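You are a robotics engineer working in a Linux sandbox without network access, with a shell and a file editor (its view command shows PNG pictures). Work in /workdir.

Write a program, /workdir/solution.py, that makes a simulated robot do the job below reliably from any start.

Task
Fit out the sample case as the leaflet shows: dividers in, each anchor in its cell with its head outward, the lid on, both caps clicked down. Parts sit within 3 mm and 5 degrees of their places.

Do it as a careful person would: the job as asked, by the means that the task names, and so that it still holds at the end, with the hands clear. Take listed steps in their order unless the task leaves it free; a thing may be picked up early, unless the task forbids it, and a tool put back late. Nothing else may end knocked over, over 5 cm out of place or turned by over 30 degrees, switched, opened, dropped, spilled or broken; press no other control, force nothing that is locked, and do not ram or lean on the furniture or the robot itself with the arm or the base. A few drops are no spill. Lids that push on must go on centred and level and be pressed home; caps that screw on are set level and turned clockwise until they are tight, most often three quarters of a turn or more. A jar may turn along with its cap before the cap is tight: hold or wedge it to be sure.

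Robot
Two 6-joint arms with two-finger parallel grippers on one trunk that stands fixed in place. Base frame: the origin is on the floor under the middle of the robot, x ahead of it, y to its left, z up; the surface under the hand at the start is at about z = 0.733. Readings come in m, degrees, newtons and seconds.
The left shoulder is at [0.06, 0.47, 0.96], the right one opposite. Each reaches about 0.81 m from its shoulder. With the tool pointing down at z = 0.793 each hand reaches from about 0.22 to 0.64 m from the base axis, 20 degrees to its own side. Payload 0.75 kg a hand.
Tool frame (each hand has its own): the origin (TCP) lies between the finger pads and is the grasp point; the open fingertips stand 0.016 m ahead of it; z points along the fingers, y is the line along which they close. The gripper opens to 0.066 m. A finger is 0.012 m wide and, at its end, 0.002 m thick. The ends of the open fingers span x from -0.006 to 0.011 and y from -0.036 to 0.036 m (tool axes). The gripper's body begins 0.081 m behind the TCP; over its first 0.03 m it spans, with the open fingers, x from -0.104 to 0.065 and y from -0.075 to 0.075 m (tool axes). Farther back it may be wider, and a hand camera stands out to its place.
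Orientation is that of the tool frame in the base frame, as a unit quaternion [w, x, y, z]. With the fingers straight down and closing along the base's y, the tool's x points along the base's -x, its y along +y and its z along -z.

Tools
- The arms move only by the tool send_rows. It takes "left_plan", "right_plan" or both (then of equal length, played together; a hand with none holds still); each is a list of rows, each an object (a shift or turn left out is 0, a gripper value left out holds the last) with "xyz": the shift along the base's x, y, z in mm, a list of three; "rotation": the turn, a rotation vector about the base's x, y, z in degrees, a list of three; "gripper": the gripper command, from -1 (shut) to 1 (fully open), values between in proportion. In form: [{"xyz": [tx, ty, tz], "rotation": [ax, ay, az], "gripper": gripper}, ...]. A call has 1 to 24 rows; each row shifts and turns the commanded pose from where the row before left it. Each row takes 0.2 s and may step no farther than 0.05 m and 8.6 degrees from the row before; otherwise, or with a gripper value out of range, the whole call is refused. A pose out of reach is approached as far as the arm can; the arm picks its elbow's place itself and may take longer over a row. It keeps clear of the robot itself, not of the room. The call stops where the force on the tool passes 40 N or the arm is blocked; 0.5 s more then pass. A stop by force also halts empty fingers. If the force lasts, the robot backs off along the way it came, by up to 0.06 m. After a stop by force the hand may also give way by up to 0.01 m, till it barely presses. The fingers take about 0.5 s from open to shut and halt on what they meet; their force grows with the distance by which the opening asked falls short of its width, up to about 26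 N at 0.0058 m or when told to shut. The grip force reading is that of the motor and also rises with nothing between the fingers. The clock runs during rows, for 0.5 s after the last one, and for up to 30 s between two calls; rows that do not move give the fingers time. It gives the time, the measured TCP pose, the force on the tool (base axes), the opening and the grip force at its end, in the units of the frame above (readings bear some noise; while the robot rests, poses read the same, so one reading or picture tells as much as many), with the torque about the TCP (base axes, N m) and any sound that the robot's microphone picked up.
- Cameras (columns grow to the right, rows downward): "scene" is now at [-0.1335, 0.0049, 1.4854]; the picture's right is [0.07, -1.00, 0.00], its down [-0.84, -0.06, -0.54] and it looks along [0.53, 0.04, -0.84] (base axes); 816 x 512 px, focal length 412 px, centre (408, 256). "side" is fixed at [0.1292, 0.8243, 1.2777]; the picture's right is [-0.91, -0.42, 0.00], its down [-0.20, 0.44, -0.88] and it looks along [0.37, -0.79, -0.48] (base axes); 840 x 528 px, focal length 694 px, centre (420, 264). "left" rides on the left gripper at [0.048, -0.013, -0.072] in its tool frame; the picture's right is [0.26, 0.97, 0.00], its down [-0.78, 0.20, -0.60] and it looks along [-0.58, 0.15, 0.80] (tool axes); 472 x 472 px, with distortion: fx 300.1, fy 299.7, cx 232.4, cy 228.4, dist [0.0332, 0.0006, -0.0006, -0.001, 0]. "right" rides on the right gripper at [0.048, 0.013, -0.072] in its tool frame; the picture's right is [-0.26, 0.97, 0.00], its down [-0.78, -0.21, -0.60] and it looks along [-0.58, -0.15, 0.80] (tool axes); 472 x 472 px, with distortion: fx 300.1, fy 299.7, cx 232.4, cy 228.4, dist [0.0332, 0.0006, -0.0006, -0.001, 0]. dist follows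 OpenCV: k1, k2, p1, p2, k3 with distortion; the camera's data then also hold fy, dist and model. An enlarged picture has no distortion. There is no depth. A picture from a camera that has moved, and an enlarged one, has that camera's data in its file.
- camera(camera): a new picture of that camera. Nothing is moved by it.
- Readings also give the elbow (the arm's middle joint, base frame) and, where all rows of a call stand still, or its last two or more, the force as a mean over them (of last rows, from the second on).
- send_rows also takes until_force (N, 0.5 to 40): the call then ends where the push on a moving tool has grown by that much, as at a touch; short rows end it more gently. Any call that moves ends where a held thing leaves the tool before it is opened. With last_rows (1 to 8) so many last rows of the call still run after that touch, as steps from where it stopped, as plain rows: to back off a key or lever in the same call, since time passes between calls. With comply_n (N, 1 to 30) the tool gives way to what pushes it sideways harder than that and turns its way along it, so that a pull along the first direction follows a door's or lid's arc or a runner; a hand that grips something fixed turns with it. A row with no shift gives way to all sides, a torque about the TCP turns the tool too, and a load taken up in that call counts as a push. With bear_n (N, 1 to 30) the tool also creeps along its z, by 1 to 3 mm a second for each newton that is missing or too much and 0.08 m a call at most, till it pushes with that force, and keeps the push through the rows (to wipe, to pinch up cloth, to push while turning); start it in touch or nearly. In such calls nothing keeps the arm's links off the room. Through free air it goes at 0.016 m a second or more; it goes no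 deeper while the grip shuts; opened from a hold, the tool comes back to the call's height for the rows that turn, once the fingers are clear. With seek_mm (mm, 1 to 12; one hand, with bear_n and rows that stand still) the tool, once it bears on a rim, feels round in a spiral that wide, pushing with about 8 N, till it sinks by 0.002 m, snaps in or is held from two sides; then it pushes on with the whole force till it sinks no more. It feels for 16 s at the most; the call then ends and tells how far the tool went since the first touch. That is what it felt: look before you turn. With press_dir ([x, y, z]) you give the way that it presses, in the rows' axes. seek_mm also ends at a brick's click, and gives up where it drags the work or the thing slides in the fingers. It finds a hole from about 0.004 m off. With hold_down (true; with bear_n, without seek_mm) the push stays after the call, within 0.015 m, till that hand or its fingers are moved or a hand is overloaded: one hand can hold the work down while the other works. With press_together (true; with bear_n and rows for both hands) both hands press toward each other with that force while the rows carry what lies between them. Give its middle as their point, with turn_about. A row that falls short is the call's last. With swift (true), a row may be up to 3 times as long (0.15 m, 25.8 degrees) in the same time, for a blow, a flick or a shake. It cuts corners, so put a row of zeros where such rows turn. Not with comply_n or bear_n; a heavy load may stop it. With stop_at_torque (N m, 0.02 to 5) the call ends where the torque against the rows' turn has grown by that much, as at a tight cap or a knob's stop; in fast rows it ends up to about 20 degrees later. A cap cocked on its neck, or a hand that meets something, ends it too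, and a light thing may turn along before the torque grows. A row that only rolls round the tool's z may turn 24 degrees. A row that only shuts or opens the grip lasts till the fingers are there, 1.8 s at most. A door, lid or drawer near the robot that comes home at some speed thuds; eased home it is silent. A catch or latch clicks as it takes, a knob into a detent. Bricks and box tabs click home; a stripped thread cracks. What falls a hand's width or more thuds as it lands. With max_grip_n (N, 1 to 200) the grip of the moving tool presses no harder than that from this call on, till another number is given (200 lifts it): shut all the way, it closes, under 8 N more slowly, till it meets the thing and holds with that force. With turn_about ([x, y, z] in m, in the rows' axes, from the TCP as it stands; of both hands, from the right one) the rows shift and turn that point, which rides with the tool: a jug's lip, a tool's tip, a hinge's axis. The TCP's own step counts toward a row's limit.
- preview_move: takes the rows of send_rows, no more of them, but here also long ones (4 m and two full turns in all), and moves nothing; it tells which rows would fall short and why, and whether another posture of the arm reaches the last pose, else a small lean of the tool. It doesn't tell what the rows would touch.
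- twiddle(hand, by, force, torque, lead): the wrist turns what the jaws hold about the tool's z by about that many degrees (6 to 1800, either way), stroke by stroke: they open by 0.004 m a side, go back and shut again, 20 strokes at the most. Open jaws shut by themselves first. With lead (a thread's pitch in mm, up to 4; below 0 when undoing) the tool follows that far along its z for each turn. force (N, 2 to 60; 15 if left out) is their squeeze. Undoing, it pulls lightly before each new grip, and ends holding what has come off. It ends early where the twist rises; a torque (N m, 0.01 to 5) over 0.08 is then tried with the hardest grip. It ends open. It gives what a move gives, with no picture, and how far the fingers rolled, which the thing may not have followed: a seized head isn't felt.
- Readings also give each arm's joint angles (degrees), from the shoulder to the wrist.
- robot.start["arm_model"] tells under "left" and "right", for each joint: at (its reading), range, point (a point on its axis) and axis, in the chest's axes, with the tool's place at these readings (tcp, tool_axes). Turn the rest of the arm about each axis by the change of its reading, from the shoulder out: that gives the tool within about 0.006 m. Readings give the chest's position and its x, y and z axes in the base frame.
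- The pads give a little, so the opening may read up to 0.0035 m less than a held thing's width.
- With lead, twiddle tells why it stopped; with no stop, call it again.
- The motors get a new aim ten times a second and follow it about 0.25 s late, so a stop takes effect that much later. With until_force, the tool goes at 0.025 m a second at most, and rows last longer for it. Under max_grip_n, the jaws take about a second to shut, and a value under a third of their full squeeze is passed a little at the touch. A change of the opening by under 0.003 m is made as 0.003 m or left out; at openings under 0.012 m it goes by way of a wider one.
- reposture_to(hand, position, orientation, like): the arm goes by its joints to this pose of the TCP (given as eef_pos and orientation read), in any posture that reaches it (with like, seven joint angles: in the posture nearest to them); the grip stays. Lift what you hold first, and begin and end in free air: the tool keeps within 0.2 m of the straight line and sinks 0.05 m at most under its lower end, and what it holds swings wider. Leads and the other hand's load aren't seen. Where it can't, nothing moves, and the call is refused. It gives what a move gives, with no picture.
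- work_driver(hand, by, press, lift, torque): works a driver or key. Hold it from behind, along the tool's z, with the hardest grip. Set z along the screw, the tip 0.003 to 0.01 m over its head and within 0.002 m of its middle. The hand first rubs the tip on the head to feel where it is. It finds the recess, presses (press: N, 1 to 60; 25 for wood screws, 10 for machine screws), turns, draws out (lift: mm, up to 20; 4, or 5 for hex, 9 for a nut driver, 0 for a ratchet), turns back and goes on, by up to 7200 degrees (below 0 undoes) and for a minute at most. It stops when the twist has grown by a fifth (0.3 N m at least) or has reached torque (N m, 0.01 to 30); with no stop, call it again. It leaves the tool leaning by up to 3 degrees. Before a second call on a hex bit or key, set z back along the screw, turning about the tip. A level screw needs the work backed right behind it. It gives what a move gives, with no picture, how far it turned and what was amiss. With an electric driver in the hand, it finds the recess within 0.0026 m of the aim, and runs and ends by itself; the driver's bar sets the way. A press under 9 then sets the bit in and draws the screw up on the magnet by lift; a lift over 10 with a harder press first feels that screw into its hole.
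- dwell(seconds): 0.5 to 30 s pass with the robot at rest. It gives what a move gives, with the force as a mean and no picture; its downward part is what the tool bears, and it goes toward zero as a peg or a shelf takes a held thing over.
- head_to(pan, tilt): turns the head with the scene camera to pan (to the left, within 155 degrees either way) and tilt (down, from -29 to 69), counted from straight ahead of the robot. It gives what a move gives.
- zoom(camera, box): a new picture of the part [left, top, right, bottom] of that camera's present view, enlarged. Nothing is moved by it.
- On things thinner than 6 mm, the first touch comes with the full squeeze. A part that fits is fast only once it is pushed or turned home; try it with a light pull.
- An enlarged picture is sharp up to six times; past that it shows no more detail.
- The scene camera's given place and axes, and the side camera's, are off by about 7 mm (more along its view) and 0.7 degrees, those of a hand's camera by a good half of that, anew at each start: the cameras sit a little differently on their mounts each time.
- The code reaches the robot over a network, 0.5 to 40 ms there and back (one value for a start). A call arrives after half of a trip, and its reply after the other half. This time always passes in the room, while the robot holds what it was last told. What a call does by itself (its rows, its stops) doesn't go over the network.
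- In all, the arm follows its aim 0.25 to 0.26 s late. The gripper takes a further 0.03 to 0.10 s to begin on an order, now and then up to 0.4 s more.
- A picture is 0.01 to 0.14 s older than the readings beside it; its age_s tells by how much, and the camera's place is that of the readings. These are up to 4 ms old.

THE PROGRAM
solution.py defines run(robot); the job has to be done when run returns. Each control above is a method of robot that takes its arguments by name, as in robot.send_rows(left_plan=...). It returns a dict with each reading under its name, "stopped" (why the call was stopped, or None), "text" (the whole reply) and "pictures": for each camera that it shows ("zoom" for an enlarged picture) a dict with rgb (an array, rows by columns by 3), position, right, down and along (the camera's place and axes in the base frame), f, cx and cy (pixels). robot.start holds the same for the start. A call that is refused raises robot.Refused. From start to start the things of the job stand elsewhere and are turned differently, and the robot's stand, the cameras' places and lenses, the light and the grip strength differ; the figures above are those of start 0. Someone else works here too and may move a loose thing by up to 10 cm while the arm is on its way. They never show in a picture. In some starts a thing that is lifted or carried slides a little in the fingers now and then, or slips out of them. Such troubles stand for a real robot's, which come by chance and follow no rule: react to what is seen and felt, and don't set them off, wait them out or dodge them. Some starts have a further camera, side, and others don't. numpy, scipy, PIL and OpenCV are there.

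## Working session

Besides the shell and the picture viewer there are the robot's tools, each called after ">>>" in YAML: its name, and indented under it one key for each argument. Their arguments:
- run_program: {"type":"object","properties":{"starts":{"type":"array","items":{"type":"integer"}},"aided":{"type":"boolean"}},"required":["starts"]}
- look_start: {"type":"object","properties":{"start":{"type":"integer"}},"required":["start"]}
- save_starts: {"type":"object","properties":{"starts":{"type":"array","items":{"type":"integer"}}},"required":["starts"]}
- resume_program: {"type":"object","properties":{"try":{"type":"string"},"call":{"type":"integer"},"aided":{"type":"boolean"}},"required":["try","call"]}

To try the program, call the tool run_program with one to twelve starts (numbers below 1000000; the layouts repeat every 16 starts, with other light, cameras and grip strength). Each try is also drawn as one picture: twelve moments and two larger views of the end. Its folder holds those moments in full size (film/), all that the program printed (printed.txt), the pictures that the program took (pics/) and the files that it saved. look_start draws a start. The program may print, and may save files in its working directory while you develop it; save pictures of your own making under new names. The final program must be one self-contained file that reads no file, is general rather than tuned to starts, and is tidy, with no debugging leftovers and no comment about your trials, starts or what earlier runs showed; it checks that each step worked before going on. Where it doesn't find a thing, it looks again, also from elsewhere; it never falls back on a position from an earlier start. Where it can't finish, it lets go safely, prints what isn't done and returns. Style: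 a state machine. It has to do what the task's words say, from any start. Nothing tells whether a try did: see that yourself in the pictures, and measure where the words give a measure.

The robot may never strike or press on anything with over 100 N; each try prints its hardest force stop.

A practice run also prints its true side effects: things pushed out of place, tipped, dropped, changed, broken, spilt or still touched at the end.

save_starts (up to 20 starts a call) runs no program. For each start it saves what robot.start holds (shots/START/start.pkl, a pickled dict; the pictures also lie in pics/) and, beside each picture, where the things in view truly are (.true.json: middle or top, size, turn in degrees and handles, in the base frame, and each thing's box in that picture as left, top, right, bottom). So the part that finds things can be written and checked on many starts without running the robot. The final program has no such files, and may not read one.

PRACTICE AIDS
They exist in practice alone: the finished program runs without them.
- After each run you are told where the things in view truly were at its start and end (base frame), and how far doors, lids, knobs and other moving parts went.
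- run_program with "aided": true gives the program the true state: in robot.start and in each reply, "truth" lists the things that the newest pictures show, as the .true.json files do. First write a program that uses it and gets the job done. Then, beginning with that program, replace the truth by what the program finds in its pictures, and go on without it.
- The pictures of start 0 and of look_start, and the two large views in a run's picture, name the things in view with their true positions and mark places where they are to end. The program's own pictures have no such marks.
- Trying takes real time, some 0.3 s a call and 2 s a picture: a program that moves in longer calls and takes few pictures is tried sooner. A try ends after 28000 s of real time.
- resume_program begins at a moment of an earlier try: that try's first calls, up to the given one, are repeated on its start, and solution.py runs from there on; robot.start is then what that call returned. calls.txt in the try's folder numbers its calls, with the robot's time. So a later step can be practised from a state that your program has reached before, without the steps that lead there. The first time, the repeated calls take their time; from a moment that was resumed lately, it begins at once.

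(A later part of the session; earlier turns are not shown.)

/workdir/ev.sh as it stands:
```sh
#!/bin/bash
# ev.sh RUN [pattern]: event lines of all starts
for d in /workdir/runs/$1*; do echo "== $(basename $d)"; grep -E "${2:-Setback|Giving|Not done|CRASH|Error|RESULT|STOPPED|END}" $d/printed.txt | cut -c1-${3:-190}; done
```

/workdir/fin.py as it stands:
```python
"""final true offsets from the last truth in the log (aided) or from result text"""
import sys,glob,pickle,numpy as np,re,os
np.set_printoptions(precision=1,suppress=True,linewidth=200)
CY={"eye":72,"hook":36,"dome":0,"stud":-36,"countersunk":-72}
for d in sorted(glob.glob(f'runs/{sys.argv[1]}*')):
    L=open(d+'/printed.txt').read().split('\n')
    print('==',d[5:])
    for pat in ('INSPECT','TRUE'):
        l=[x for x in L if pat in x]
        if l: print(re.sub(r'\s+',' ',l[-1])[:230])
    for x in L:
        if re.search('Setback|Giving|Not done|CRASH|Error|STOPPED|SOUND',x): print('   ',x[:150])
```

>>> run_program:
  starts: [181,182,183,184,185,186,187,188,189,190,191,192]
  aided: true

```text
start 181: the program ran to its end; ended at 1526 s after 1119 calls; force stops 0; side effects: none; picture: runs/058_start181/film.png
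truly, at the start (base frame, m): wooden sample case middle [0.495, 0.01, 0.754], turned -89.0 degrees; red cross divider middle [0.309, -0.305, 0.752], turned -87.0 degrees; white long divider middle [0.335, -0.304, 0.752], turned -87.0 degrees; white long divider middle [0.361, -0.303, 0.752], turned -87.0 degrees; white long divider middle [0.387, -0.301, 0.752], turned -87.0 degrees; white long divider middle [0.413, -0.3, 0.752], turned -87.0 degrees; gold countersunk anchor middle [0.537, 0.35, 0.739], turned 99.0 degrees; gold stud anchor middle [0.402, 0.216, 0.739], turned 81.0 degrees; gold dome anchor middle [0.587, 0.365, 0.739], turned -90.0 degrees; gold hook anchor middle [0.475, 0.229, 0.74], turned 89.0 degrees; gold eye anchor middle [0.33, 0.405, 0.74], turned 89.0 degrees; silver countersunk anchor middle [0.419, 0.413, 0.739], turned -92.0 degrees; silver stud anchor middle [0.581, 0.219, 0.739], turned 98.0 degrees; silver dome anchor middle [0.347, 0.147, 0.739], turned -87.0 degrees; silver hook anchor middle [0.527, 0.234, 0.74], turned -90.0 degrees; silver eye anchor middle [0.47, 0.364, 0.74], turned 87.0 degrees
truly, at the end (base frame, m): wooden sample case middle [0.354, 0.038, 0.754], turned -89.0 degrees; red cross divider middle [0.354, 0.038, 0.749], turned 1.0 degrees; white long divider middle [0.3, 0.038, 0.749], turned -89.0 degrees; white long divider middle [0.337, 0.038, 0.749], turned -89.0 degrees; white long divider middle [0.372, 0.039, 0.749], turned -89.0 degrees; white long divider middle [0.408, 0.039, 0.749], turned -89.0 degrees; gold countersunk anchor middle [0.282, 0.093, 0.745], turned 88.0 degrees; gold stud anchor middle [0.319, 0.094, 0.745], turned 161.0 degrees; gold dome anchor middle [0.354, 0.092,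 0.746], turned 160.0 degrees; gold hook anchor middle [0.389, 0.094, 0.746], turned 1.0 degrees; gold eye anchor middle [0.426, 0.094, 0.747], turned 99.0 degrees; silver countersunk anchor middle [0.283, -0.018, 0.745], turned -90.0 degrees; silver stud anchor middle [0.319, -0.017, 0.745], turned -5.0 degrees; silver dome anchor middle [0.355, -0.017, 0.746], turned -68.0 degrees; silver hook anchor middle [0.391, -0.016, 0.746], turned -179.0 degrees; silver eye anchor middle [0.427, -0.017, 0.747], turned -47.0 degrees

start 182: the program ran to its end; ended at 1672 s after 1194 calls; force stops 0; side effects: none; picture: runs/058_start182/film.png
truly, at the start (base frame, m): wooden sample case middle [0.502, -0.013, 0.757], turned -74.0 degrees; red cross divider middle [0.308, -0.343, 0.756], turned -86.0 degrees; white long divider middle [0.334, -0.341, 0.756], turned -86.0 degrees; white long divider middle [0.36, -0.339, 0.756], turned -86.0 degrees; white long divider middle [0.386, -0.337, 0.756], turned -86.0 degrees; white long divider middle [0.411, -0.336, 0.756], turned -86.0 degrees; gold countersunk anchor middle [0.463, 0.366, 0.742], turned 100.0 degrees; gold stud anchor middle [0.351, 0.204, 0.742], turned 68.0 degrees; gold dome anchor middle [0.59, 0.309, 0.742], turned -84.0 degrees; gold hook anchor middle [0.421, 0.209, 0.743], turned 97.0 degrees; gold eye anchor middle [0.26, 0.315, 0.743], turned 99.0 degrees; silver countersunk anchor middle [0.329, 0.358, 0.742], turned -82.0 degrees; silver stud anchor middle [0.549, 0.211, 0.742], turned 95.0 degrees; silver dome anchor middle [0.277, 0.191, 0.742], turned -87.0 degrees; silver hook anchor middle [0.478, 0.239, 0.743], turned -75.0 degrees; silver eye anchor middle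 [0.387, 0.33, 0.743], turned 88.0 degrees
truly, at the end (base frame, m): wooden sample case middle [0.358, 0.025, 0.757], turned -85.0 degrees; red cross divider middle [0.358, 0.025, 0.753], turned 5.0 degrees; white long divider middle [0.304, 0.021, 0.753], turned -85.0 degrees; white long divider middle [0.339, 0.024, 0.753], turned -85.0 degrees; white long divider middle [0.375, 0.026, 0.753], turned -85.0 degrees; white long divider middle [0.411, 0.03, 0.753], turned -85.0 degrees; gold countersunk anchor middle [0.282, 0.075, 0.748], turned 95.0 degrees; gold stud anchor middle [0.317, 0.077, 0.749], turned 120.0 degrees; gold dome anchor middle [0.353, 0.08, 0.749], turned 104.0 degrees; gold hook anchor middle [0.389, 0.083, 0.749], turned 5.0 degrees; gold eye anchor middle [0.424, 0.086, 0.749], turned 95.0 degrees; silver countersunk anchor middle [0.291, -0.036, 0.748], turned -126.0 degrees; silver stud anchor middle [0.325, -0.033, 0.749], turned -49.0 degrees; silver dome anchor middle [0.362, -0.031, 0.749], turned -58.0 degrees; silver hook anchor middle [0.398, -0.027, 0.749], turned -175.0 degrees; silver eye anchor middle [0.432, -0.024, 0.75], turned -29.0 degrees

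start 183: the program ran to its end; ended at 1892 s after 1356 calls; force stops 0; side effects: none; picture: runs/058_start183/film.png
truly, at the start (base frame, m): wooden sample case middle [0.551, -0.008, 0.75], turned 84.0 degrees; red cross divider middle [0.251, -0.327, 0.748], turned -100.0 degrees; white long divider middle [0.276, -0.332, 0.748], turned -100.0 degrees; white long divider middle [0.302, -0.337, 0.748], turned -100.0 degrees; white long divider middle [0.327, -0.341, 0.748], turned -100.0 degrees; white long divider middle [0.353, -0.346, 0.748], turned -100.0 degrees; gold countersunk anchor middle [0.556, 0.351, 0.734], turned 73.0 degrees; gold stud anchor middle [0.403, 0.199, 0.735], turned 84.0 degrees; gold dome anchor middle [0.672, 0.346, 0.735], turned -112.0 degrees; gold hook anchor middle [0.458, 0.212, 0.736], turned 86.0 degrees; gold eye anchor middle [0.33, 0.272, 0.736], turned 107.0 degrees; silver countersunk anchor middle [0.434, 0.336, 0.734], turned -113.0 degrees; silver stud anchor middle [0.644, 0.21, 0.735], turned 63.0 degrees; silver dome anchor middle [0.326, 0.153, 0.735], turned -73.0 degrees; silver hook anchor middle [0.568, 0.205, 0.736], turned -86.0 degrees; silver eye anchor middle [0.497, 0.359, 0.736], turned 80.0 degrees
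truly, at the end (base frame, m): wooden sample case middle [0.352, 0.037, 0.75], turned 95.0 degrees; red cross divider middle [0.352, 0.037, 0.745], turned 5.0 degrees; white long divider middle [0.298, 0.032, 0.745], turned 95.0 degrees; white long divider middle [0.334, 0.035, 0.745], turned -85.0 degrees; white long divider middle [0.37, 0.039, 0.745], turned -85.0 degrees; white long divider middle [0.405, 0.042, 0.745], turned -85.0 degrees; gold countersunk anchor middle [0.428, -0.015, 0.741], turned -9.0 degrees; gold stud anchor middle [0.393, -0.016, 0.741], turned -81.0 degrees; gold dome anchor middle [0.356, -0.017, 0.741], turned -169.0 degrees; gold hook anchor middle [0.321, -0.021, 0.742], turned -174.0 degrees; gold eye anchor middle [0.286, -0.026, 0.742], turned -92.0 degrees; silver countersunk anchor middle [0.418, 0.099, 0.741], turned 109.0 degrees; silver stud anchor middle [0.383, 0.096, 0.741], turned 180.0 degrees; silver dome anchor middle [0.346, 0.091, 0.741], turned 126.0 degrees; silver hook anchor middle [0.31, 0.088, 0.742], turned 5.0 degrees; silver eye anchor middle [0.275, 0.085, 0.742], turned 101.0 degrees

start 184: the program ran to its end; ended at 1490 s after 1072 calls; force stops 0; side effects: none; picture: runs/058_start184/film.png
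truly, at the start (base frame, m): wooden sample case middle [0.515, 0.044, 0.753], turned -102.0 degrees; red cross divider middle [0.281, -0.273, 0.751], turned -92.0 degrees; white long divider middle [0.307, -0.274, 0.751], turned -92.0 degrees; white long divider middle [0.333, -0.275, 0.751], turned -92.0 degrees; white long divider middle [0.359, -0.276, 0.751], turned -92.0 degrees; white long divider middle [0.385, -0.277, 0.751], turned -92.0 degrees; gold countersunk anchor middle [0.483, 0.467, 0.737], turned 77.0 degrees; gold stud anchor middle [0.356, 0.262, 0.738], turned 82.0 degrees; gold dome anchor middle [0.567, 0.452, 0.738], turned -105.0 degrees; gold hook anchor middle [0.406, 0.3, 0.739], turned 89.0 degrees; gold eye anchor middle [0.317, 0.439, 0.739], turned 93.0 degrees; silver countersunk anchor middle [0.374, 0.473, 0.737], turned -86.0 degrees; silver stud anchor middle [0.594, 0.284, 0.738], turned 80.0 degrees; silver dome anchor middle [0.306, 0.299, 0.738], turned -90.0 degrees; silver hook anchor middle [0.501, 0.309, 0.739], turned -74.0 degrees; silver eye anchor middle [0.421, 0.431, 0.739], turned 91.0 degrees
truly, at the end (base frame, m): wooden sample case middle [0.348, 0.034, 0.753], turned -91.0 degrees; red cross divider middle [0.348, 0.034, 0.748], turned 179.0 degrees; white long divider middle [0.294, 0.035, 0.748], turned -91.0 degrees; white long divider middle [0.33, 0.034, 0.748], turned -91.0 degrees; white long divider middle [0.366, 0.034, 0.748], turned -91.0 degrees; white long divider middle [0.403, 0.033, 0.748], turned -91.0 degrees; gold countersunk anchor middle [0.277, 0.09, 0.744], turned 93.0 degrees; gold stud anchor middle [0.315, 0.089, 0.744], turned 155.0 degrees; gold dome anchor middle [0.349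, 0.088, 0.744], turned 92.0 degrees; gold hook anchor middle [0.384, 0.089, 0.745], turned 0.0 degrees; gold eye anchor middle [0.421, 0.088, 0.745], turned 71.0 degrees; silver countersunk anchor middle [0.276, -0.021, 0.744], turned -93.0 degrees; silver stud anchor middle [0.311, -0.021, 0.744], turned -87.0 degrees; silver dome anchor middle [0.347, -0.021, 0.744], turned -87.0 degrees; silver hook anchor middle [0.383, -0.022, 0.745], turned 179.0 degrees; silver eye anchor middle [0.42, -0.023, 0.745], turned -98.0 degrees

start 185: the program ran to its end; ended at 1657 s after 1161 calls; force stops 0; side effects: none; picture: runs/058_start185/film.png
truly, at the start (base frame, m): wooden sample case middle [0.509, 0.074, 0.764], turned -87.0 degrees; red cross divider middle [0.34, -0.258, 0.762], turned -91.0 degrees; white long divider middle [0.366, -0.259, 0.762], turned -91.0 degrees; white long divider middle [0.392, -0.259, 0.762], turned -91.0 degrees; white long divider middle [0.418, -0.26, 0.762], turned -91.0 degrees; white long divider middle [0.444, -0.26, 0.762], turned -91.0 degrees; gold countersunk anchor middle [0.633, 0.403, 0.748], turned 99.0 degrees; gold stud anchor middle [0.387, 0.279, 0.749], turned 96.0 degrees; gold dome anchor middle [0.7, 0.419, 0.749], turned -95.0 degrees; gold hook anchor middle [0.461, 0.297, 0.75], turned 97.0 degrees; gold eye anchor middle [0.384, 0.42, 0.75], turned 91.0 degrees; silver countersunk anchor middle [0.274, 0.359, 0.748], turned -90.0 degrees; silver stud anchor middle [0.645, 0.275, 0.749], turned 114.0 degrees; silver dome anchor middle [0.336, 0.257, 0.749], turned -81.0 degrees; silver hook anchor middle [0.517, 0.282, 0.75], turned -85.0 degrees; silver eye anchor middle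 [0.563, 0.349, 0.75], turned 97.0 degrees
truly, at the end (base frame, m): wooden sample case middle [0.344, 0.032, 0.764], turned -87.0 degrees; red cross divider middle [0.344, 0.031, 0.759], turned -177.0 degrees; white long divider middle [0.29, 0.028, 0.759], turned -87.0 degrees; white long divider middle [0.326, 0.031, 0.759], turned -87.0 degrees; white long divider middle [0.362, 0.033, 0.759], turned -87.0 degrees; white long divider middle [0.398, 0.035, 0.759], turned -87.0 degrees; gold countersunk anchor middle [0.271, 0.082, 0.755], turned 125.0 degrees; gold stud anchor middle [0.307, 0.085, 0.755], turned 91.0 degrees; gold dome anchor middle [0.341, 0.086, 0.755], turned 8.0 degrees; gold hook anchor middle [0.378, 0.088, 0.756], turned 3.0 degrees; gold eye anchor middle [0.414, 0.091, 0.756], turned 101.0 degrees; silver countersunk anchor middle [0.276, -0.028, 0.755], turned -141.0 degrees; silver stud anchor middle [0.312, -0.026, 0.755], turned -4.0 degrees; silver dome anchor middle [0.35, -0.023, 0.755], turned -150.0 degrees; silver hook anchor middle [0.384, -0.022, 0.756], turned -176.0 degrees; silver eye anchor middle [0.42, -0.019, 0.756], turned -65.0 degrees

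start 186: the program ran to its end; ended at 1632 s after 1188 calls; force stops 0; side effects: none; picture: runs/058_start186/film.png
truly, at the start (base frame, m): wooden sample case middle [0.477, 0.011, 0.763], turned -97.0 degrees; red cross divider middle [0.252, -0.318, 0.761], turned -84.0 degrees; white long divider middle [0.278, -0.315, 0.761], turned -84.0 degrees; white long divider middle [0.304, -0.312, 0.761], turned -84.0 degrees; white long divider middle [0.329, -0.309, 0.761], turned -84.0 degrees; white long divider middle [0.355, -0.307, 0.761], turned -84.0 degrees; gold countersunk anchor middle [0.552, 0.37, 0.748], turned 97.0 degrees; gold stud anchor middle [0.297, 0.148, 0.748], turned 72.0 degrees; gold dome anchor middle [0.696, 0.27, 0.748], turned -76.0 degrees; gold hook anchor middle [0.47, 0.243, 0.749], turned 97.0 degrees; gold eye anchor middle [0.345, 0.419, 0.749], turned 80.0 degrees; silver countersunk anchor middle [0.444, 0.4, 0.748], turned -86.0 degrees; silver stud anchor middle [0.614, 0.208, 0.748], turned 62.0 degrees; silver dome anchor middle [0.332, 0.269, 0.748], turned -99.0 degrees; silver hook anchor middle [0.55, 0.207, 0.749], turned -98.0 degrees; silver eye anchor middle [0.494, 0.37, 0.749], turned 83.0 degrees
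truly, at the end (base frame, m): wooden sample case middle [0.349, 0.028, 0.763], turned -87.0 degrees; red cross divider middle [0.349, 0.028, 0.758], turned 3.0 degrees; white long divider middle [0.296, 0.025, 0.758], turned -87.0 degrees; white long divider middle [0.331, 0.026, 0.758], turned -87.0 degrees; white long divider middle [0.368, 0.029, 0.758], turned -87.0 degrees; white long divider middle [0.403, 0.031, 0.758], turned -87.0 degrees; gold countersunk anchor middle [0.275, 0.08, 0.754], turned 114.0 degrees; gold stud anchor middle [0.309, 0.08, 0.754], turned 34.0 degrees; gold dome anchor middle [0.347, 0.082, 0.755], turned 10.0 degrees; gold hook anchor middle [0.383, 0.085, 0.755], turned 3.0 degrees; gold eye anchor middle [0.416, 0.086, 0.756], turned 37.0 degrees; silver countersunk anchor middle [0.28, -0.031, 0.754], turned -88.0 degrees; silver stud anchor middle [0.316, -0.029, 0.754], turned -3.0 degrees; silver dome anchor middle [0.352, -0.028, 0.755], turned -90.0 degrees; silver hook anchor middle [0.388, -0.025, 0.755], turned -177.0 degrees; silver eye anchor middle [0.424, -0.025, 0.756], turned -55.0 degrees

start 187: the program ran to its end; ended at 1640 s after 1218 calls; force stops 0; side effects: none; picture: runs/058_start187/film.png
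truly, at the start (base frame, m): wooden sample case middle [0.547, -0.031, 0.757], turned -91.0 degrees; red cross divider middle [0.345, -0.312, 0.756], turned -93.0 degrees; white long divider middle [0.371, -0.313, 0.756], turned -93.0 degrees; white long divider middle [0.397, -0.314, 0.756], turned -93.0 degrees; white long divider middle [0.423, -0.315, 0.756], turned -93.0 degrees; white long divider middle [0.449, -0.317, 0.756], turned -93.0 degrees; gold countersunk anchor middle [0.617, 0.301, 0.742], turned 89.0 degrees; gold stud anchor middle [0.479, 0.179, 0.742], turned 88.0 degrees; gold dome anchor middle [0.716, 0.284, 0.742], turned -96.0 degrees; gold hook anchor middle [0.547, 0.181, 0.743], turned 79.0 degrees; gold eye anchor middle [0.395, 0.332, 0.743], turned 88.0 degrees; silver countersunk anchor middle [0.477, 0.316, 0.742], turned -97.0 degrees; silver stud anchor middle [0.66, 0.188, 0.742], turned 97.0 degrees; silver dome anchor middle [0.403, 0.133, 0.742], turned -104.0 degrees; silver hook anchor middle [0.599, 0.173, 0.743], turned -93.0 degrees; silver eye anchor middle [0.552, 0.312, 0.743], turned 103.0 degrees
truly, at the end (base frame, m): wooden sample case middle [0.381, 0.037, 0.757], turned -90.0 degrees; red cross divider middle [0.381, 0.037, 0.753], turned 179.0 degrees; white long divider middle [0.326, 0.038, 0.753], turned -90.0 degrees; white long divider middle [0.362, 0.038, 0.753], turned -90.0 degrees; white long divider middle [0.399, 0.038, 0.753], turned -90.0 degrees; white long divider middle [0.435, 0.037, 0.753], turned -90.0 degrees; gold countersunk anchor middle [0.309, 0.094, 0.748], turned 92.0 degrees; gold stud anchor middle [0.346, 0.093, 0.749], turned 143.0 degrees; gold dome anchor middle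 [0.38, 0.091, 0.749], turned 5.0 degrees; gold hook anchor middle [0.417, 0.093, 0.749], turned 0.0 degrees; gold eye anchor middle [0.453, 0.092, 0.75], turned 106.0 degrees; silver countersunk anchor middle [0.309, -0.018, 0.748], turned -89.0 degrees; silver stud anchor middle [0.345, -0.018, 0.749], turned -7.0 degrees; silver dome anchor middle [0.379, -0.018, 0.749], turned -33.0 degrees; silver hook anchor middle [0.416, -0.018, 0.749], turned -180.0 degrees; silver eye anchor middle [0.451, -0.02, 0.75], turned -75.0 degrees

start 188: the program ran to its end; ended at 1508 s after 1101 calls; force stops 0; side effects: none; picture: runs/058_start188/film.png
truly, at the start (base frame, m): wooden sample case middle [0.495, 0.02, 0.765], turned -92.0 degrees; red cross divider middle [0.33, -0.326, 0.763], turned -90.0 degrees; white long divider middle [0.356, -0.326, 0.763], turned -90.0 degrees; white long divider middle [0.382, -0.326, 0.763], turned -90.0 degrees; white long divider middle [0.408, -0.326, 0.763], turned -90.0 degrees; white long divider middle [0.434, -0.326, 0.763], turned -90.0 degrees; gold countersunk anchor middle [0.526, 0.364, 0.749], turned 92.0 degrees; gold stud anchor middle [0.368, 0.24, 0.75], turned 97.0 degrees; gold dome anchor middle [0.583, 0.405, 0.75], turned -102.0 degrees; gold hook anchor middle [0.441, 0.229, 0.751], turned 75.0 degrees; gold eye anchor middle [0.347, 0.37, 0.751], turned 99.0 degrees; silver countersunk anchor middle [0.426, 0.389, 0.749], turned -83.0 degrees; silver stud anchor middle [0.593, 0.282, 0.75], turned 94.0 degrees; silver dome anchor middle [0.3, 0.173, 0.75], turned -89.0 degrees; silver hook anchor middle [0.547, 0.247, 0.751], turned -86.0 degrees; silver eye anchor middle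 [0.472, 0.365, 0.751], turned 92.0 degrees
truly, at the end (base frame, m): wooden sample case middle [0.359, 0.028, 0.765], turned -92.0 degrees; red cross divider middle [0.359, 0.028, 0.76], turned -2.0 degrees; white long divider middle [0.304, 0.03, 0.76], turned -92.0 degrees; white long divider middle [0.34, 0.028, 0.76], turned -92.0 degrees; white long divider middle [0.376, 0.027, 0.76], turned -92.0 degrees; white long divider middle [0.413, 0.025, 0.76], turned -92.0 degrees; gold countersunk anchor middle [0.288, 0.086, 0.756], turned 19.0 degrees; gold stud anchor middle [0.325, 0.083, 0.756], turned 97.0 degrees; gold dome anchor middle [0.361, 0.083, 0.756], turned 117.0 degrees; gold hook anchor middle [0.396, 0.08, 0.757], turned -1.0 degrees; gold eye anchor middle [0.433, 0.08, 0.757], turned 113.0 degrees; silver countersunk anchor middle [0.285, -0.025, 0.756], turned -92.0 degrees; silver stud anchor middle [0.32, -0.027, 0.756], turned -92.0 degrees; silver dome anchor middle [0.358, -0.028, 0.756], turned -137.0 degrees; silver hook anchor middle [0.393, -0.028, 0.757], turned 178.0 degrees; silver eye anchor middle [0.428, -0.031, 0.757], turned -81.0 degrees

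start 189: the program ran to its end; ended at 1688 s after 1205 calls; force stops 0; side effects: none; picture: runs/058_start189/film.png
truly, at the start (base frame, m): wooden sample case middle [0.598, 0.027, 0.761], turned -80.0 degrees; red cross divider middle [0.375, -0.292, 0.76], turned -87.0 degrees; white long divider middle [0.401, -0.29, 0.76], turned -87.0 degrees; white long divider middle [0.427, -0.289, 0.76], turned -87.0 degrees; white long divider middle [0.453, -0.288, 0.76], turned -87.0 degrees; white long divider middle [0.479, -0.287, 0.76], turned -87.0 degrees; gold countersunk anchor middle [0.584, 0.389, 0.746], turned 93.0 degrees; gold stud anchor middle [0.47, 0.274, 0.746], turned 91.0 degrees; gold dome anchor middle [0.701, 0.324, 0.747], turned -69.0 degrees; gold hook anchor middle [0.524, 0.27, 0.747], turned 96.0 degrees; gold eye anchor middle [0.386, 0.396, 0.747], turned 111.0 degrees; silver countersunk anchor middle [0.444, 0.391, 0.746], turned -89.0 degrees; silver stud anchor middle [0.625, 0.266, 0.746], turned 89.0 degrees; silver dome anchor middle [0.408, 0.208, 0.747], turned -77.0 degrees; silver hook anchor middle [0.573, 0.252, 0.747], turned -89.0 degrees; silver eye anchor middle [0.517, 0.396, 0.747], turned 81.0 degrees
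truly, at the end (base frame, m): wooden sample case middle [0.377, 0.02, 0.761], turned -80.0 degrees; red cross divider middle [0.377, 0.02, 0.757], turned -171.0 degrees; white long divider middle [0.323, 0.011, 0.757], turned -80.0 degrees; white long divider middle [0.359, 0.016, 0.757], turned -80.0 degrees; white long divider middle [0.395, 0.023, 0.757], turned -80.0 degrees; white long divider middle [0.43, 0.029, 0.757], turned -80.0 degrees; gold countersunk anchor middle [0.297, 0.063, 0.752], turned 145.0 degrees; gold stud anchor middle [0.332, 0.067, 0.753], turned 96.0 degrees; gold dome anchor middle [0.367, 0.073, 0.753], turned 17.0 degrees; gold hook anchor middle [0.403, 0.081, 0.753], turned 10.0 degrees; gold eye anchor middle [0.439, 0.086, 0.754], turned 118.0 degrees; silver countersunk anchor middle [0.316, -0.047, 0.752], turned -80.0 degrees; silver stud anchor middle [0.35, -0.041, 0.753], turned 3.0 degrees; silver dome anchor middle [0.385, -0.035, 0.753], turned -46.0 degrees; silver hook anchor middle [0.421, -0.029, 0.753], turned -171.0 degrees; silver eye anchor middle [0.458, -0.024, 0.754], turned -139.0 degrees

start 190: the program ran to its end; ended at 1693 s after 1227 calls; force stops 0; side effects: none; picture: runs/058_start190/film.png
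truly, at the start (base frame, m): wooden sample case middle [0.452, 0.015, 0.755], turned -93.0 degrees; red cross divider middle [0.27, -0.268, 0.753], turned -91.0 degrees; white long divider middle [0.296, -0.268, 0.753], turned -91.0 degrees; white long divider middle [0.322, -0.268, 0.753], turned -91.0 degrees; white long divider middle [0.348, -0.269, 0.753], turned -91.0 degrees; white long divider middle [0.374, -0.269, 0.753], turned -91.0 degrees; gold countersunk anchor middle [0.519, 0.416, 0.74], turned 81.0 degrees; gold stud anchor middle [0.372, 0.239, 0.74], turned 90.0 degrees; gold dome anchor middle [0.605, 0.364, 0.74], turned -126.0 degrees; gold hook anchor middle [0.445, 0.233, 0.741], turned 76.0 degrees; gold eye anchor middle [0.313, 0.277, 0.741], turned 105.0 degrees; silver countersunk anchor middle [0.374, 0.384, 0.74], turned -93.0 degrees; silver stud anchor middle [0.617, 0.124, 0.74], turned 90.0 degrees; silver dome anchor middle [0.287, 0.124, 0.74], turned -106.0 degrees; silver hook anchor middle [0.516, 0.295, 0.741], turned -75.0 degrees; silver eye anchor middle [0.44, 0.391, 0.741], turned 92.0 degrees
truly, at the end (base frame, m): wooden sample case middle [0.349, 0.035, 0.755], turned -93.0 degrees; red cross divider middle [0.349, 0.035, 0.75], turned -3.0 degrees; white long divider middle [0.295, 0.039, 0.75], turned -93.0 degrees; white long divider middle [0.331, 0.036, 0.75], turned -93.0 degrees; white long divider middle [0.367, 0.034, 0.75], turned -93.0 degrees; white long divider middle [0.403, 0.032, 0.75], turned -93.0 degrees; gold countersunk anchor middle [0.281, 0.095, 0.746], turned 85.0 degrees; gold stud anchor middle [0.316, 0.093, 0.746], turned 85.0 degrees; gold dome anchor middle [0.353, 0.089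, 0.747], turned 82.0 degrees; gold hook anchor middle [0.388, 0.089, 0.747], turned -3.0 degrees; gold eye anchor middle [0.424, 0.086, 0.748], turned 91.0 degrees; silver countersunk anchor middle [0.274, -0.015, 0.746], turned -56.0 degrees; silver stud anchor middle [0.31, -0.018, 0.746], turned -9.0 degrees; silver dome anchor middle [0.345, -0.02, 0.747], turned -92.0 degrees; silver hook anchor middle [0.381, -0.023, 0.747], turned 177.0 degrees; silver eye anchor middle [0.417, -0.025, 0.748], turned -94.0 degrees

start 191: the program ran to its end; ended at 1148 s after 834 calls; force stops 0; side effects: none; picture: runs/058_start191/film.png
truly, at the start (base frame, m): wooden sample case middle [0.478, 0.074, 0.761], turned 5.0 degrees; red cross divider middle [0.339, -0.258, 0.759], turned -55.0 degrees; white long divider middle [0.36, -0.243, 0.759], turned -55.0 degrees; white long divider middle [0.382, -0.228, 0.759], turned -55.0 degrees; white long divider middle [0.403, -0.213, 0.759], turned -55.0 degrees; white long divider middle [0.424, -0.198, 0.759], turned -55.0 degrees; gold countersunk anchor middle [0.48, 0.434, 0.745], turned 88.0 degrees; gold stud anchor middle [0.378, 0.315, 0.746], turned 102.0 degrees; gold dome anchor middle [0.639, 0.351, 0.746], turned -108.0 degrees; gold hook anchor middle [0.441, 0.252, 0.747], turned 94.0 degrees; gold eye anchor middle [0.254, 0.412, 0.747], turned 94.0 degrees; silver countersunk anchor middle [0.364, 0.441, 0.745], turned -96.0 degrees; silver stud anchor middle [0.56, 0.259, 0.746], turned 93.0 degrees; silver dome anchor middle [0.316, 0.293, 0.746], turned -72.0 degrees; silver hook anchor middle [0.487, 0.264, 0.747], turned -84.0 degrees; silver eye anchor middle [0.426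, 0.438, 0.747], turned 99.0 degrees
truly, at the end (base frame, m): wooden sample case middle [0.364, 0.043, 0.761], turned 25.0 degrees; red cross divider middle [0.364, 0.043, 0.756], turned -65.0 degrees; white long divider middle [0.387, -0.006, 0.756], turned 25.0 degrees; white long divider middle [0.372, 0.027, 0.756], turned 25.0 degrees; white long divider middle [0.356, 0.059, 0.756], turned 25.0 degrees; white long divider middle [0.341, 0.092, 0.756], turned 25.0 degrees; gold countersunk anchor middle [0.345, -0.045, 0.751], turned -155.0 degrees; gold stud anchor middle [0.329, -0.012, 0.752], turned -121.0 degrees; gold dome anchor middle [0.313, 0.022, 0.752], turned -82.0 degrees; gold hook anchor middle [0.298, 0.054, 0.753], turned 115.0 degrees; gold eye anchor middle [0.283, 0.084, 0.753], turned 171.0 degrees; silver countersunk anchor middle [0.364, 0.441, 0.745], turned -96.0 degrees; silver stud anchor middle [0.56, 0.259, 0.746], turned 93.0 degrees; silver dome anchor middle [0.316, 0.293, 0.746], turned -72.0 degrees; silver hook anchor middle [0.487, 0.264, 0.747], turned -84.0 degrees; silver eye anchor middle [0.426, 0.438, 0.747], turned 99.0 degrees

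start 192: the program ran to its end; ended at 2005 s after 1388 calls; force stops 0; side effects: none; picture: runs/058_start192/film.png
truly, at the start (base frame, m): wooden sample case middle [0.49, -0.068, 0.753], turned -92.0 degrees; red cross divider middle [0.301, -0.331, 0.751], turned -108.0 degrees; white long divider middle [0.326, -0.339, 0.751], turned -108.0 degrees; white long divider middle [0.35, -0.347, 0.751], turned -108.0 degrees; white long divider middle [0.375, -0.355, 0.751], turned -108.0 degrees; white long divider middle [0.4, -0.364, 0.751], turned -108.0 degrees; gold countersunk anchor middle [0.51, 0.313, 0.737], turned 81.0 degrees; gold stud anchor middle [0.335, 0.17, 0.738], turned 117.0 degrees; gold dome anchor middle [0.705, 0.206, 0.738], turned -52.0 degrees; gold hook anchor middle [0.431, 0.142, 0.739], turned 107.0 degrees; gold eye anchor middle [0.298, 0.288, 0.739], turned 82.0 degrees; silver countersunk anchor middle [0.401, 0.326, 0.737], turned -91.0 degrees; silver stud anchor middle [0.6, 0.149, 0.738], turned 95.0 degrees; silver dome anchor middle [0.299, 0.05, 0.738], turned -111.0 degrees; silver hook anchor middle [0.503, 0.166, 0.739], turned -87.0 degrees; silver eye anchor middle [0.45, 0.301, 0.739], turned 87.0 degrees
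truly, at the end (base frame, m): wooden sample case middle [0.341, 0.035, 0.753], turned -92.0 degrees; red cross divider middle [0.34, 0.035, 0.748], turned 178.0 degrees; white long divider middle [0.286, 0.037, 0.748], turned -92.0 degrees; white long divider middle [0.322, 0.036, 0.748], turned -92.0 degrees; white long divider middle [0.358, 0.034, 0.748], turned -92.0 degrees; white long divider middle [0.394, 0.034, 0.748], turned -92.0 degrees; gold countersunk anchor middle [0.271, 0.093, 0.744], turned 157.0 degrees; gold stud anchor middle [0.306, 0.091, 0.744], turned 126.0 degrees; gold dome anchor middle [0.344, 0.089, 0.744], turned 3.0 degrees; gold hook anchor middle [0.378, 0.09, 0.745], turned -1.0 degrees; gold eye anchor middle [0.414, 0.088, 0.745], turned 129.0 degrees; silver countersunk anchor middle [0.267, -0.018, 0.744], turned -126.0 degrees; silver stud anchor middle [0.302, -0.019, 0.744], turned -7.0 degrees; silver dome anchor middle [0.337, -0.021, 0.745], turned -27.0 degrees; silver hook anchor middle [0.374, -0.022, 0.745], turned 178.0 degrees; silver eye anchor middle [0.411, -0.024, 0.745], turned -125.0 degrees
```

```bash
cd /workdir && ./py fin.py 058 | grep -v SOUND | grep -v INSPECT | cut -c1-150 | uniq -c | sed 's/^ *1 //'; ./ev.sh 058_start191 'SLIDE|SURVEY|ASIDE|Setback|Giving' 150 | uniq | head -24
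```

```text
== 058_start181
1118 1513 TRUE x [ 0.3 -0.4 1.5 -1.1 -0.7 1.2 -0.4 -0.5 -1.1 -0.8] y [ 1. -0. 0.9 2. 1. 0. 0.1 0. 0. 0. ]
    Setback: the first cap is not where it was.
== 058_start182
1193 1660 TRUE x [ 0. -0.1 0.3 0.1 -0.9 0.2 0.3 0.6 -0.6 -0.6] y [-0.9 -0.1 -0.2 -0.3 0.6 -2.6 -0.7 -0.9 -1.9 -0.1]
    Setback: the left arm stopped: out of reach.
    Setback: the silver hook anchor has rolled on.
== 058_start183
1355 1881 TRUE x [-2. -0.1 1.4 -0.9 -2.9 -0.5 -0.6 -1.2 0.6 0.5] y [-0.8 -0.1 0.7 -0.2 0.8 0.5 1.4 1.3 -0. 0.8]
    Setback: the second cap is not where it was.
== 058_start184
1071 1477 TRUE x [-0.2 -0.6 1.5 1.1 0.7 0.7 0.4 -0.5 0.1 0.7] y [ 0. -1. 0.1 2. 0. 1. -0. -0. -0. 1. ]
    Setback: the gold hook anchor has rolled on.
== 058_start185
1160 1644 TRUE x [-0.2 0.9 1.4 0.6 1.7 -0.1 1. -0.3 0.7 0.8] y [ 1. 0.9 -0.2 1.8 1.7 1.2 1.1 3.1 1. 1. ]
    Setback: the silver hook anchor has rolled on.
== 058_start186
1187 1621 TRUE x [ 0.6 -0.1 1.5 1.5 -0.3 1.8 -0.1 0.6 -0.3 -0.2] y [-2.1 0.9 0.8 -1.2 0.8 0.1 0.2 0.1 0.1 0. ]
== 058_start187
1217 1628 TRUE x [ 0. -1. 1.5 -0.5 -1.5 2. -0. -0.5 -0.5 -0.5] y [ 0. 0. -1. 1. 0. -2. -1. -2. 0. 0.]
    Setback: the silver hook anchor has rolled on.
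== 058_start188
1100 1496 TRUE x [ 0.5 1.8 0.5 1.7 0. 1.5 -0.2 0.5 0.8 0. ] y [ 0.1 -0.8 0.1 0.1 -1. -1. -0.1 1. -1.1 -0.1]
== 058_start189
1204 1676 TRUE x [ 0.8 -0.5 1.6 1.4 -0.7 2.4 0.9 0.1 -0.1 -0.1] y [ 0.5 0.2 -0.6 -0.2 0.7 0.1 -1.2 -1.7 -1.2 0.3]
    Setback: the gold hook anchor has rolled on.
== 058_start190
1226 1681 TRUE x [ 0.2 -0.9 1.4 -0.7 -0.9 1.3 1.2 -0.4 -0.5 -1.7] y [ 0.2 0.1 1.2 0. 1. -1. -1. -1.1 -0.2 -0.3]
== 058_start191
 834 1146 TRUE x [-1. -0.1 0.4 0.5 1.1] y [-0.6 1.9 2.5 0.9 0.3]
     10     Setback: the silver eye anchor is not where it was.
    Giving up: could not set aside the silver eye anchor.
    Not done: silver eye anchor, silver hook anchor, silver dome anchor, silver stud anchor, silver countersunk anchor, lid, first cap, second cap.
== 058_start192
1387 1993 TRUE x [-0.5 -1.2 1.4 0.8 -0. 1.5 0.8 0.6 -0.2 0. ] y [-0.9 -0.9 1.1 -0.9 0. 0. -1. -2. -1.1 -0.1]
== 058_start191
  26   15 SURVEY missing [] case [475.  70.] 4 False 5.0
  83  139 SURVEY missing [] case [475.  70.] 4 True 5.0
  83  139 SLIDE right [-114.  -74.   33.] 11 [(475.0, 70.0, 4), (361.0, 40.0, 24)]
 136  203 SURVEY missing [] case [360.  40.] 24 True 25.0
 393  505 ASIDE gold eye anchor left [256. 410.  11.] [  5. -10.] [310. 500.  11.] roll -1
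 460  596 ASIDE gold hook anchor left [440. 248.  11.] [ -0. -30.] [540. 510.  11.] roll 3
 666  871 ASIDE silver eye anchor left [642. 707.  11.] [-36. -30.] [540. 600.  11.] roll 60
Setback: the silver eye anchor is not where it was.
 683  893 SURVEY missing [] case [361.  40.] 25 True 25.0
 683  893 ASIDE silver eye anchor left [637. 709.  11.] [-31. -30.] [540. 600.  11.] roll 60
Setback: the silver eye anchor is not where it was.
 699  915 SURVEY missing [] case [361.  41.] 25 True 25.0
 699  915 ASIDE silver eye anchor left [636. 715.  11.] [-29. -35.] [540. 600.  11.] roll 85
Setback: the silver eye anchor is not where it was.
 715  937 SURVEY missing [] case [361.  41.] 25 True 25.0
 715  937 ASIDE silver eye anchor left [631. 714.  11.] [-29. -35.] [540. 600.  11.] roll 85
Setback: the silver eye anchor is not where it was.
 731  960 SURVEY missing [] case [361.  41.] 25 True 25.0
 731  960 ASIDE silver eye anchor left [631. 714.  11.] [24. 35.] [540. 600.  11.] roll 85
Setback: the silver eye anchor is not where it was.
 750 1000 SURVEY missing [] case [361.  41.] 25 True 25.0
 750 1000 ASIDE silver eye anchor left [636. 715.  11.] [-31. -30.] [540. 600.  11.] roll 85
Setback: the silver eye anchor is not where it was.
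```

```bash
cd /workdir && cat src/85_plans.py
```

```text
# ---------------------------------------------------------------------------------------------- plans

Plan = collections.namedtuple("Plan", "arm part grasp target final")
Plan.__doc__ = "Which arm takes which part how, and its target: a seat in the case if final, else a pose on the table."

MAX_STRAIN = 1.13
LEEWAY = 6  # degrees by which a part, once it is held, may be rolled further than was allowed on taking it
SWING = 25 * DEG  # how far a part may turn between the fingers on its way


class Planner:
    """Chooses grasps, places and ways that the arms can manage without touching anything else."""

    def __init__(self, bench):
        self.bench, self.arms = bench, bench.arms
        self.palm = palm_shape().wireframe(14)
        self.fingers = {k: finger_shape(k, BLACK).wireframe(4) for k in (-1, 1)}
        self.failures = collections.Counter()

    @contextlib.contextmanager
    def trying(self, plan):
        """Notes if a grasp meets with a setback, so that others get their turn."""
        try:
            yield
        except Setback:
            self.failures[plan.arm, plan.part, plan.grasp.pose.tobytes()] += 1
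            raise

    def free_arms(self):
        return [arm for arm in self.arms if not arm.held]

    def hand_points(self, gap):
        return np.vstack([self.palm] + [points + [0, k * gap / 2, 0] for k, points in self.fingers.items()])

    def clearance(self, points, ignore=(), limit=20.0):
        """How near the points come to the things on the table and to the robot's platform."""
        return min(body.shape.distance(apply(inverse(body.world()), points), limit)
                   for body in self.bench.scenery() + [self.bench.platform] if body not in ignore)

    def effort(self, arm, pose, gap, ignore):
        """What speaks against holding the hand so: strain and lack of room."""
        strain = arm.chain.strain(pose)
        if strain > MAX_STRAIN:
            return np.inf
        points, platform = apply(pose, self.hand_points(gap)), self.bench.platform
        room = min(self.clearance(points, [*ignore, platform]), points[:len(self.palm), 2].min(),
                   platform.shape.distance(apply(arm.as_read(pose), self.palm), 20))
        return strain ** 2 + max(0, 1 - room / 8) ** 2 * 3 if room > 0 else np.inf

    def picks(self, part, grasps, count=100, ignore=()):
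        """The cheapest ways to get at a part, each as its cost, the arm and the grasp."""
        for arm in self.arms:
            if arm.held is part:
                return [(0, arm, arm.plan.grasp._replace(pose=inverse(part.stance()) @ arm.hand.pose))]
        picks = []
        for grasp, arm in itertools.product(sorted(grasps, key=lambda grasp: grasp.cost), self.free_arms()):
            if len(picks) == count and grasp.cost > picks[-1][0]:
                break
            cost = (grasp.cost + self.failures[arm, part, grasp.pose.tobytes()] / 2
                    + self.effort(arm, part.hand_at(grasp), grasp.gap, [part, *ignore]))
            if cost < np.inf:
                picks = sorted(picks + [(cost, arm, grasp)], key=first)[:count]
        return picks

    def plans(self, part, targets, final):
        """Yields the ways to take a part to targets, given as (handicap, pose), the easiest first.

        The poses are seats in the case if final, else they are counted from the table.
        """
        picks = self.picks(part, part.grasps(final), 100 if final else 16)
        options = sorted(((cost + handicap, arm, grasp, target) for cost, arm, grasp in picks
                          for handicap, target in targets), key=first)
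        ready = []
        for cost, arm, grasp, target in options:
            while ready and ready[0][0] <= cost:
                yield ready.pop(0)[1]
            take = part.hand_at(grasp)
            put = part.hand_for(raised(self.bench.case.world() @ target, 24) if final else target, take, final)
            cost += self.effort(arm, put, grasp.width if final else grasp.gap, [part])
            cost += 0.03 * norm(difference(put, take)[3:])
            if cost < np.inf and (not final or part.suits(take, LEEWAY)):
                ready = sorted(ready + [(cost, Plan(arm, part, grasp, target, final))], key=first)
        yield from (plan for _, plan in ready)

    def seats_for(self, part, case_pose):
        """The free seats for a part. Of two loose caps, each gets the pin on its side."""
        seats = self.bench.free_seats(part)
        if isinstance(part, Cap) and all(cap.found for cap in self.bench.caps):
            side = part.middle()[1] - np.mean([cap.middle()[1] for cap in self.bench.caps])
            return [max(seats, key=lambda seat: side * (case_pose @ seat)[1, 3])]
        return seats

    def seat_plan(self, part, seats=None):
        seats = seats or self.seats_for(part, self.bench.case.pose)
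        targets = [(0, seat @ symmetry) for seat in seats for symmetry in part.symmetries]
        return next(self.plans(part, targets, True), None)

    def touch_plan(self, part, touches):
        """The best of the ways to put the fingertips on a part that is in its seat."""
        for _, arm, grasp in self.picks(part, touches):
            return Plan(arm, part, grasp, next(filter(part.sits_in, part.seats)), True)
        raise Setback(f"no hand reaches the {part.name}")

    def viewpoint(self):
        """An arm that is to look into the case, and the pose of its hand for that."""
        case = self.bench.case
        for _, arm, grasp in self.picks(case, case.viewpoints(), 1):
            return arm, case.hand_at(grasp)
        raise Setback("no hand can look into the case")

    def free_places(self, part, keep_clear):
        """Poses on the table, with handicaps, in which a part is easy to take and off the patches to keep clear."""
        taken = np.float32(~self.bench.table)
        taken[:cells_of([225, 0])[0]] = 1
        for other in self.bench.found():
            if other is not part:
                paint(taken, other.corners(12 if other.shape.high[2] > 25 else 0), 1)
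        for points in keep_clear:
            paint(taken, points, 1)
        room = cv2.distanceTransform(np.uint8(taken == 0), cv2.DIST_L2, 5) * GRID_STEP
        spots = np.array(list(itertools.product(range(260, 720, 10), range(-600, 601, 10))), float)
        stretch = np.min([np.linalg.norm(spots - arm.chain.shoulder[:2], axis=1) for arm in self.arms], axis=0)
        way = np.linalg.norm(spots - part.middle()[:2], axis=1)
        places, (length, width) = [], part.shape.high[:2] - [0, 10]
        footprint = box(np.linspace(-length, length, 7), np.linspace(-width, width, 7), [0])
        for yaw in np.arange(-180, 180, 30) * DEG:
            heading = turn(z=yaw_of(part.world()) + yaw)
            covered = spots[:, None] + apply(heading, footprint)[:, :2]
            free = np.minimum(room[cells_of(covered)].min(axis=1) + 10, room[cells_of(spots)])
            cost = way / 500 + np.maximum(0, 50 - free) / 15 + np.maximum(0, stretch - 490) / 60
            cost[(free < 30) | (way < 25) | (stretch > 700) | (stretch < 240)] = np.inf
            while cost.min() < np.inf:
                places.append((cost.min(), shift(*spots[cost.argmin()]) @ heading @ part.lies[0]))
                cost[np.linalg.norm(spots - spots[cost.argmin()], axis=1) < 55] = np.inf
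        return places

    def aside_plan(self, part, case_poses, keep_clear=()):
        """A way to set a part down so that it can go on to one of its seats once the case is in its last pose.

        Failing that, it is a way to bring the part nearer, or to remove a neighbour that keeps the hands from it.
        """
        case, lid = self.bench.case, self.bench.lid
        if not self.picks(part, part.grasps(False), 1):
            neighbour, hand = self.hindrance(part, len(keep_clear))
            return self.aside_plan(neighbour, case_poses, [*keep_clear, hand])
        swept = [apply(pose, patch(PIN_X + 20, CASE_Y + 20)) for pose in case_poses]
        places = self.free_places(part, [*keep_clear, *swept])
        if isinstance(part, Cap) and lid.seated() and not part.seated():
            places += [(1, lid.world() @ shift(x, y, LID_PANE) @ turn(z=yaw * DEG))
                       for x in (-40, 40) for y in (-50, 50) for yaw in range(0, 360, 30)]
        seats, fallback, dead_ends = self.seats_for(part, case_poses[-1]), None, []
        for plan in self.plans(part, places, False):
            if all(norm(difference(plan.target, other) / spread(150, 150, 30, 40, 40, 40)) > 1 for other in dead_ends):
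                with part.imagined_at(plan.target), case.imagined_at(case_poses[-1]):
                    if self.seat_plan(part, seats):
                        return plan
                fallback = fallback or plan
                dead_ends += [plan.target @ symmetry for symmetry in part.symmetries]
        if not fallback:
            raise Setback(f"there is no place for the {part.name}")
        return fallback

    def hindrance(self, part, depth):
        """The small part that lies most in the way of taking a part, and the points of the hand that would take it."""
        others = [other for other in self.bench.scenery()
                  if isinstance(other, (Anchor, Cap)) and other.parent is None and other is not part]
        picks = self.picks(part, part.grasps(False), 1, others)
        if not picks or depth > 2:
            raise Setback(f"no hand reaches the {part.name}")
        _, _, grasp = picks[0]
        hand = apply(part.world() @ grasp.pose, self.hand_points(grasp.gap))
        return min(others, key=lambda other: other.shape.distance(apply(inverse(other.world()), hand), 20)), hand

    def route(self, arm, goal):
        """Waypoints toward a goal: up, and across at the lowest height that is clear even if the load swings."""
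        points, start = self.hand_points(arm.gap), arm.hand.pose
        for swing in (0, -SWING, SWING) if arm.held else ():
            points = np.vstack([points, apply(arm.grip.pose @ turn(y=swing) @ arm.held.pose, arm.held.bounds)])
        routes = []
        for height in (65, 90, 120, 160, 210):
            up, over = (arm.within_reach(raised(pose, max(0, height - apply(pose, points)[:, 2].min())))
                        for pose in (start, goal))
            across = [*arm.level_stops(up, over), over] if arm.held else [over]
            poses = [arm.chain.forward(joints)[0] for joints in arm.path(across, 40, up)]
            routes.append((self.clearance(np.vstack([apply(pose, points) for pose in poses])), [up, *across]))
            if routes[-1][0] > 14:
                break
        return max(routes, key=first)[1]

    # Moving the case

    def case_stretch(self, pose):
        """How far the arms must stretch, leaning the hands a little, to fill the case at a pose."""
        def stretch(part_middles, points, give):
            arm = min(self.arms, key=lambda arm: norm(arm.chain.shoulder - np.mean(part_middles, axis=0)))
            offsets = np.abs(apply(inverse(pose), arm.chain.shoulder) - points)[:, :2]
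            return np.linalg.norm(np.maximum(offsets - give, 0), axis=1).max()

        bench = self.bench
        loose = [anchor for anchor in bench.anchors if not anchor.seated()]
        return max(stretch([anchor.middle() for anchor in loose], patch(55.5, 72), (55, 0)),
                   stretch([bench.rack.middle()], patch(0, 54), (55, 0)),
                   stretch([bench.rack.middle()], patch(0, 0), (0, 35)))

    def case_way(self):
        """The poses through which to slide the case into reach, and the small parts that lie in that way."""
        bench, start = self.bench, self.bench.case.world()
        others = [part for part in bench.found() if bench.case not in part.lineage()]
        outlines = [apply(part.world(), part.bounds[part.bounds[:, 2] == part.shape.low[2]]) for part in others]
        points, firsts = np.vstack(outlines), np.cumsum([0] + [len(outline) for outline in outlines[:-1]])
        small = np.array([isinstance(part, (Anchor, Cap)) for part in others])

        def gaps(pose):
            return np.minimum.reduceat(Case.distances(apply(inverse(pose), points)), firsts)

        def cost_of(goal, margin=0):
            cells, feet = apply(goal, patch(55.5, 72)), apply(goal, patch(CASE_X - 30 - margin, CASE_Y - 35 - margin))
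            if cells[:, 0].min() < 274 - margin or not bench.table[cells_of(feet)].all():
                return np.inf
            return max(self.case_stretch(goal), 545) + norm(difference(goal, start) / spread(40, 40, 40, 10, 10, 10))

        goals = [shift(x, y) @ turn(z=yaw_of(start) + yaw * DEG)
                 for x in range(345, 430, 8) for y in range(-80, 101, 10) for yaw in range(-90, 91, 10)]
        inertia = 8 if len(bench.group(bench.case)) == 1 else 20
        best, margins = (cost_of(start, 12) - inertia, [start], []), np.minimum(gaps(start) - 2, 12)
        for cost, goal in sorted(((cost_of(goal), goal) for goal in goals), key=first):
            if cost >= best[0]:
                break
            for lag, swerve in ((1, 0), (2, 0), (0.6, 0), (1, -40), (1, 40)):
                way = [shift(y=swerve * np.sin(t * np.pi))
                       @ moved(start, difference(goal, start) * np.repeat([t, t ** lag], 3))
                       for t in np.linspace(0, 1, 11)]
                blocking = (np.min([gaps(pose) for pose in way], axis=0) < margins) | (gaps(goal) < 20)
                total = cost + 4 * blocking.sum() + abs(lag - 1) + abs(swerve) / 10
                if total < best[0] and not np.any(blocking & ~small):
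                    best = total, way, list(itertools.compress(others, blocking))
        return best[1:]

    def case_plan(self, way):
        """The hold on a wall of the case with which an arm gets farthest along a way, and that part of the way."""
        case, options = self.bench.case, []
        for arm, grasp in itertools.product(self.free_arms(), case.grasps(False)):
            count = next((i for i, pose in enumerate(way) if arm.chain.stretch(pose @ grasp.pose) > 595), len(way))
            if count > 2:
                pull = unit((inverse(way[0]) @ way[count - 1] @ grasp.pose - grasp.pose)[:3, 3])
                lever = np.cross(grasp.pose[:3, 3], pull)
                options.append((grasp.cost + abs(lever[2]) / 80 + (len(way) - count) / 2, arm, grasp, count))
        best_cost, best = np.inf, None
        for cost, arm, grasp, count in sorted(options, key=first):
            for i in (0, count - 1, count // 2):
                if cost < best_cost:
                    with case.imagined_at(way[i]):
                        cost += self.effort(arm, way[i] @ grasp.pose, grasp.gap, [case]) / 2
            if cost < best_cost:
                best_cost, best = cost, Plan(arm, case, grasp, way[:count], False)
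        if not best:
            raise Setback("no hand reaches the case")
        return best
```

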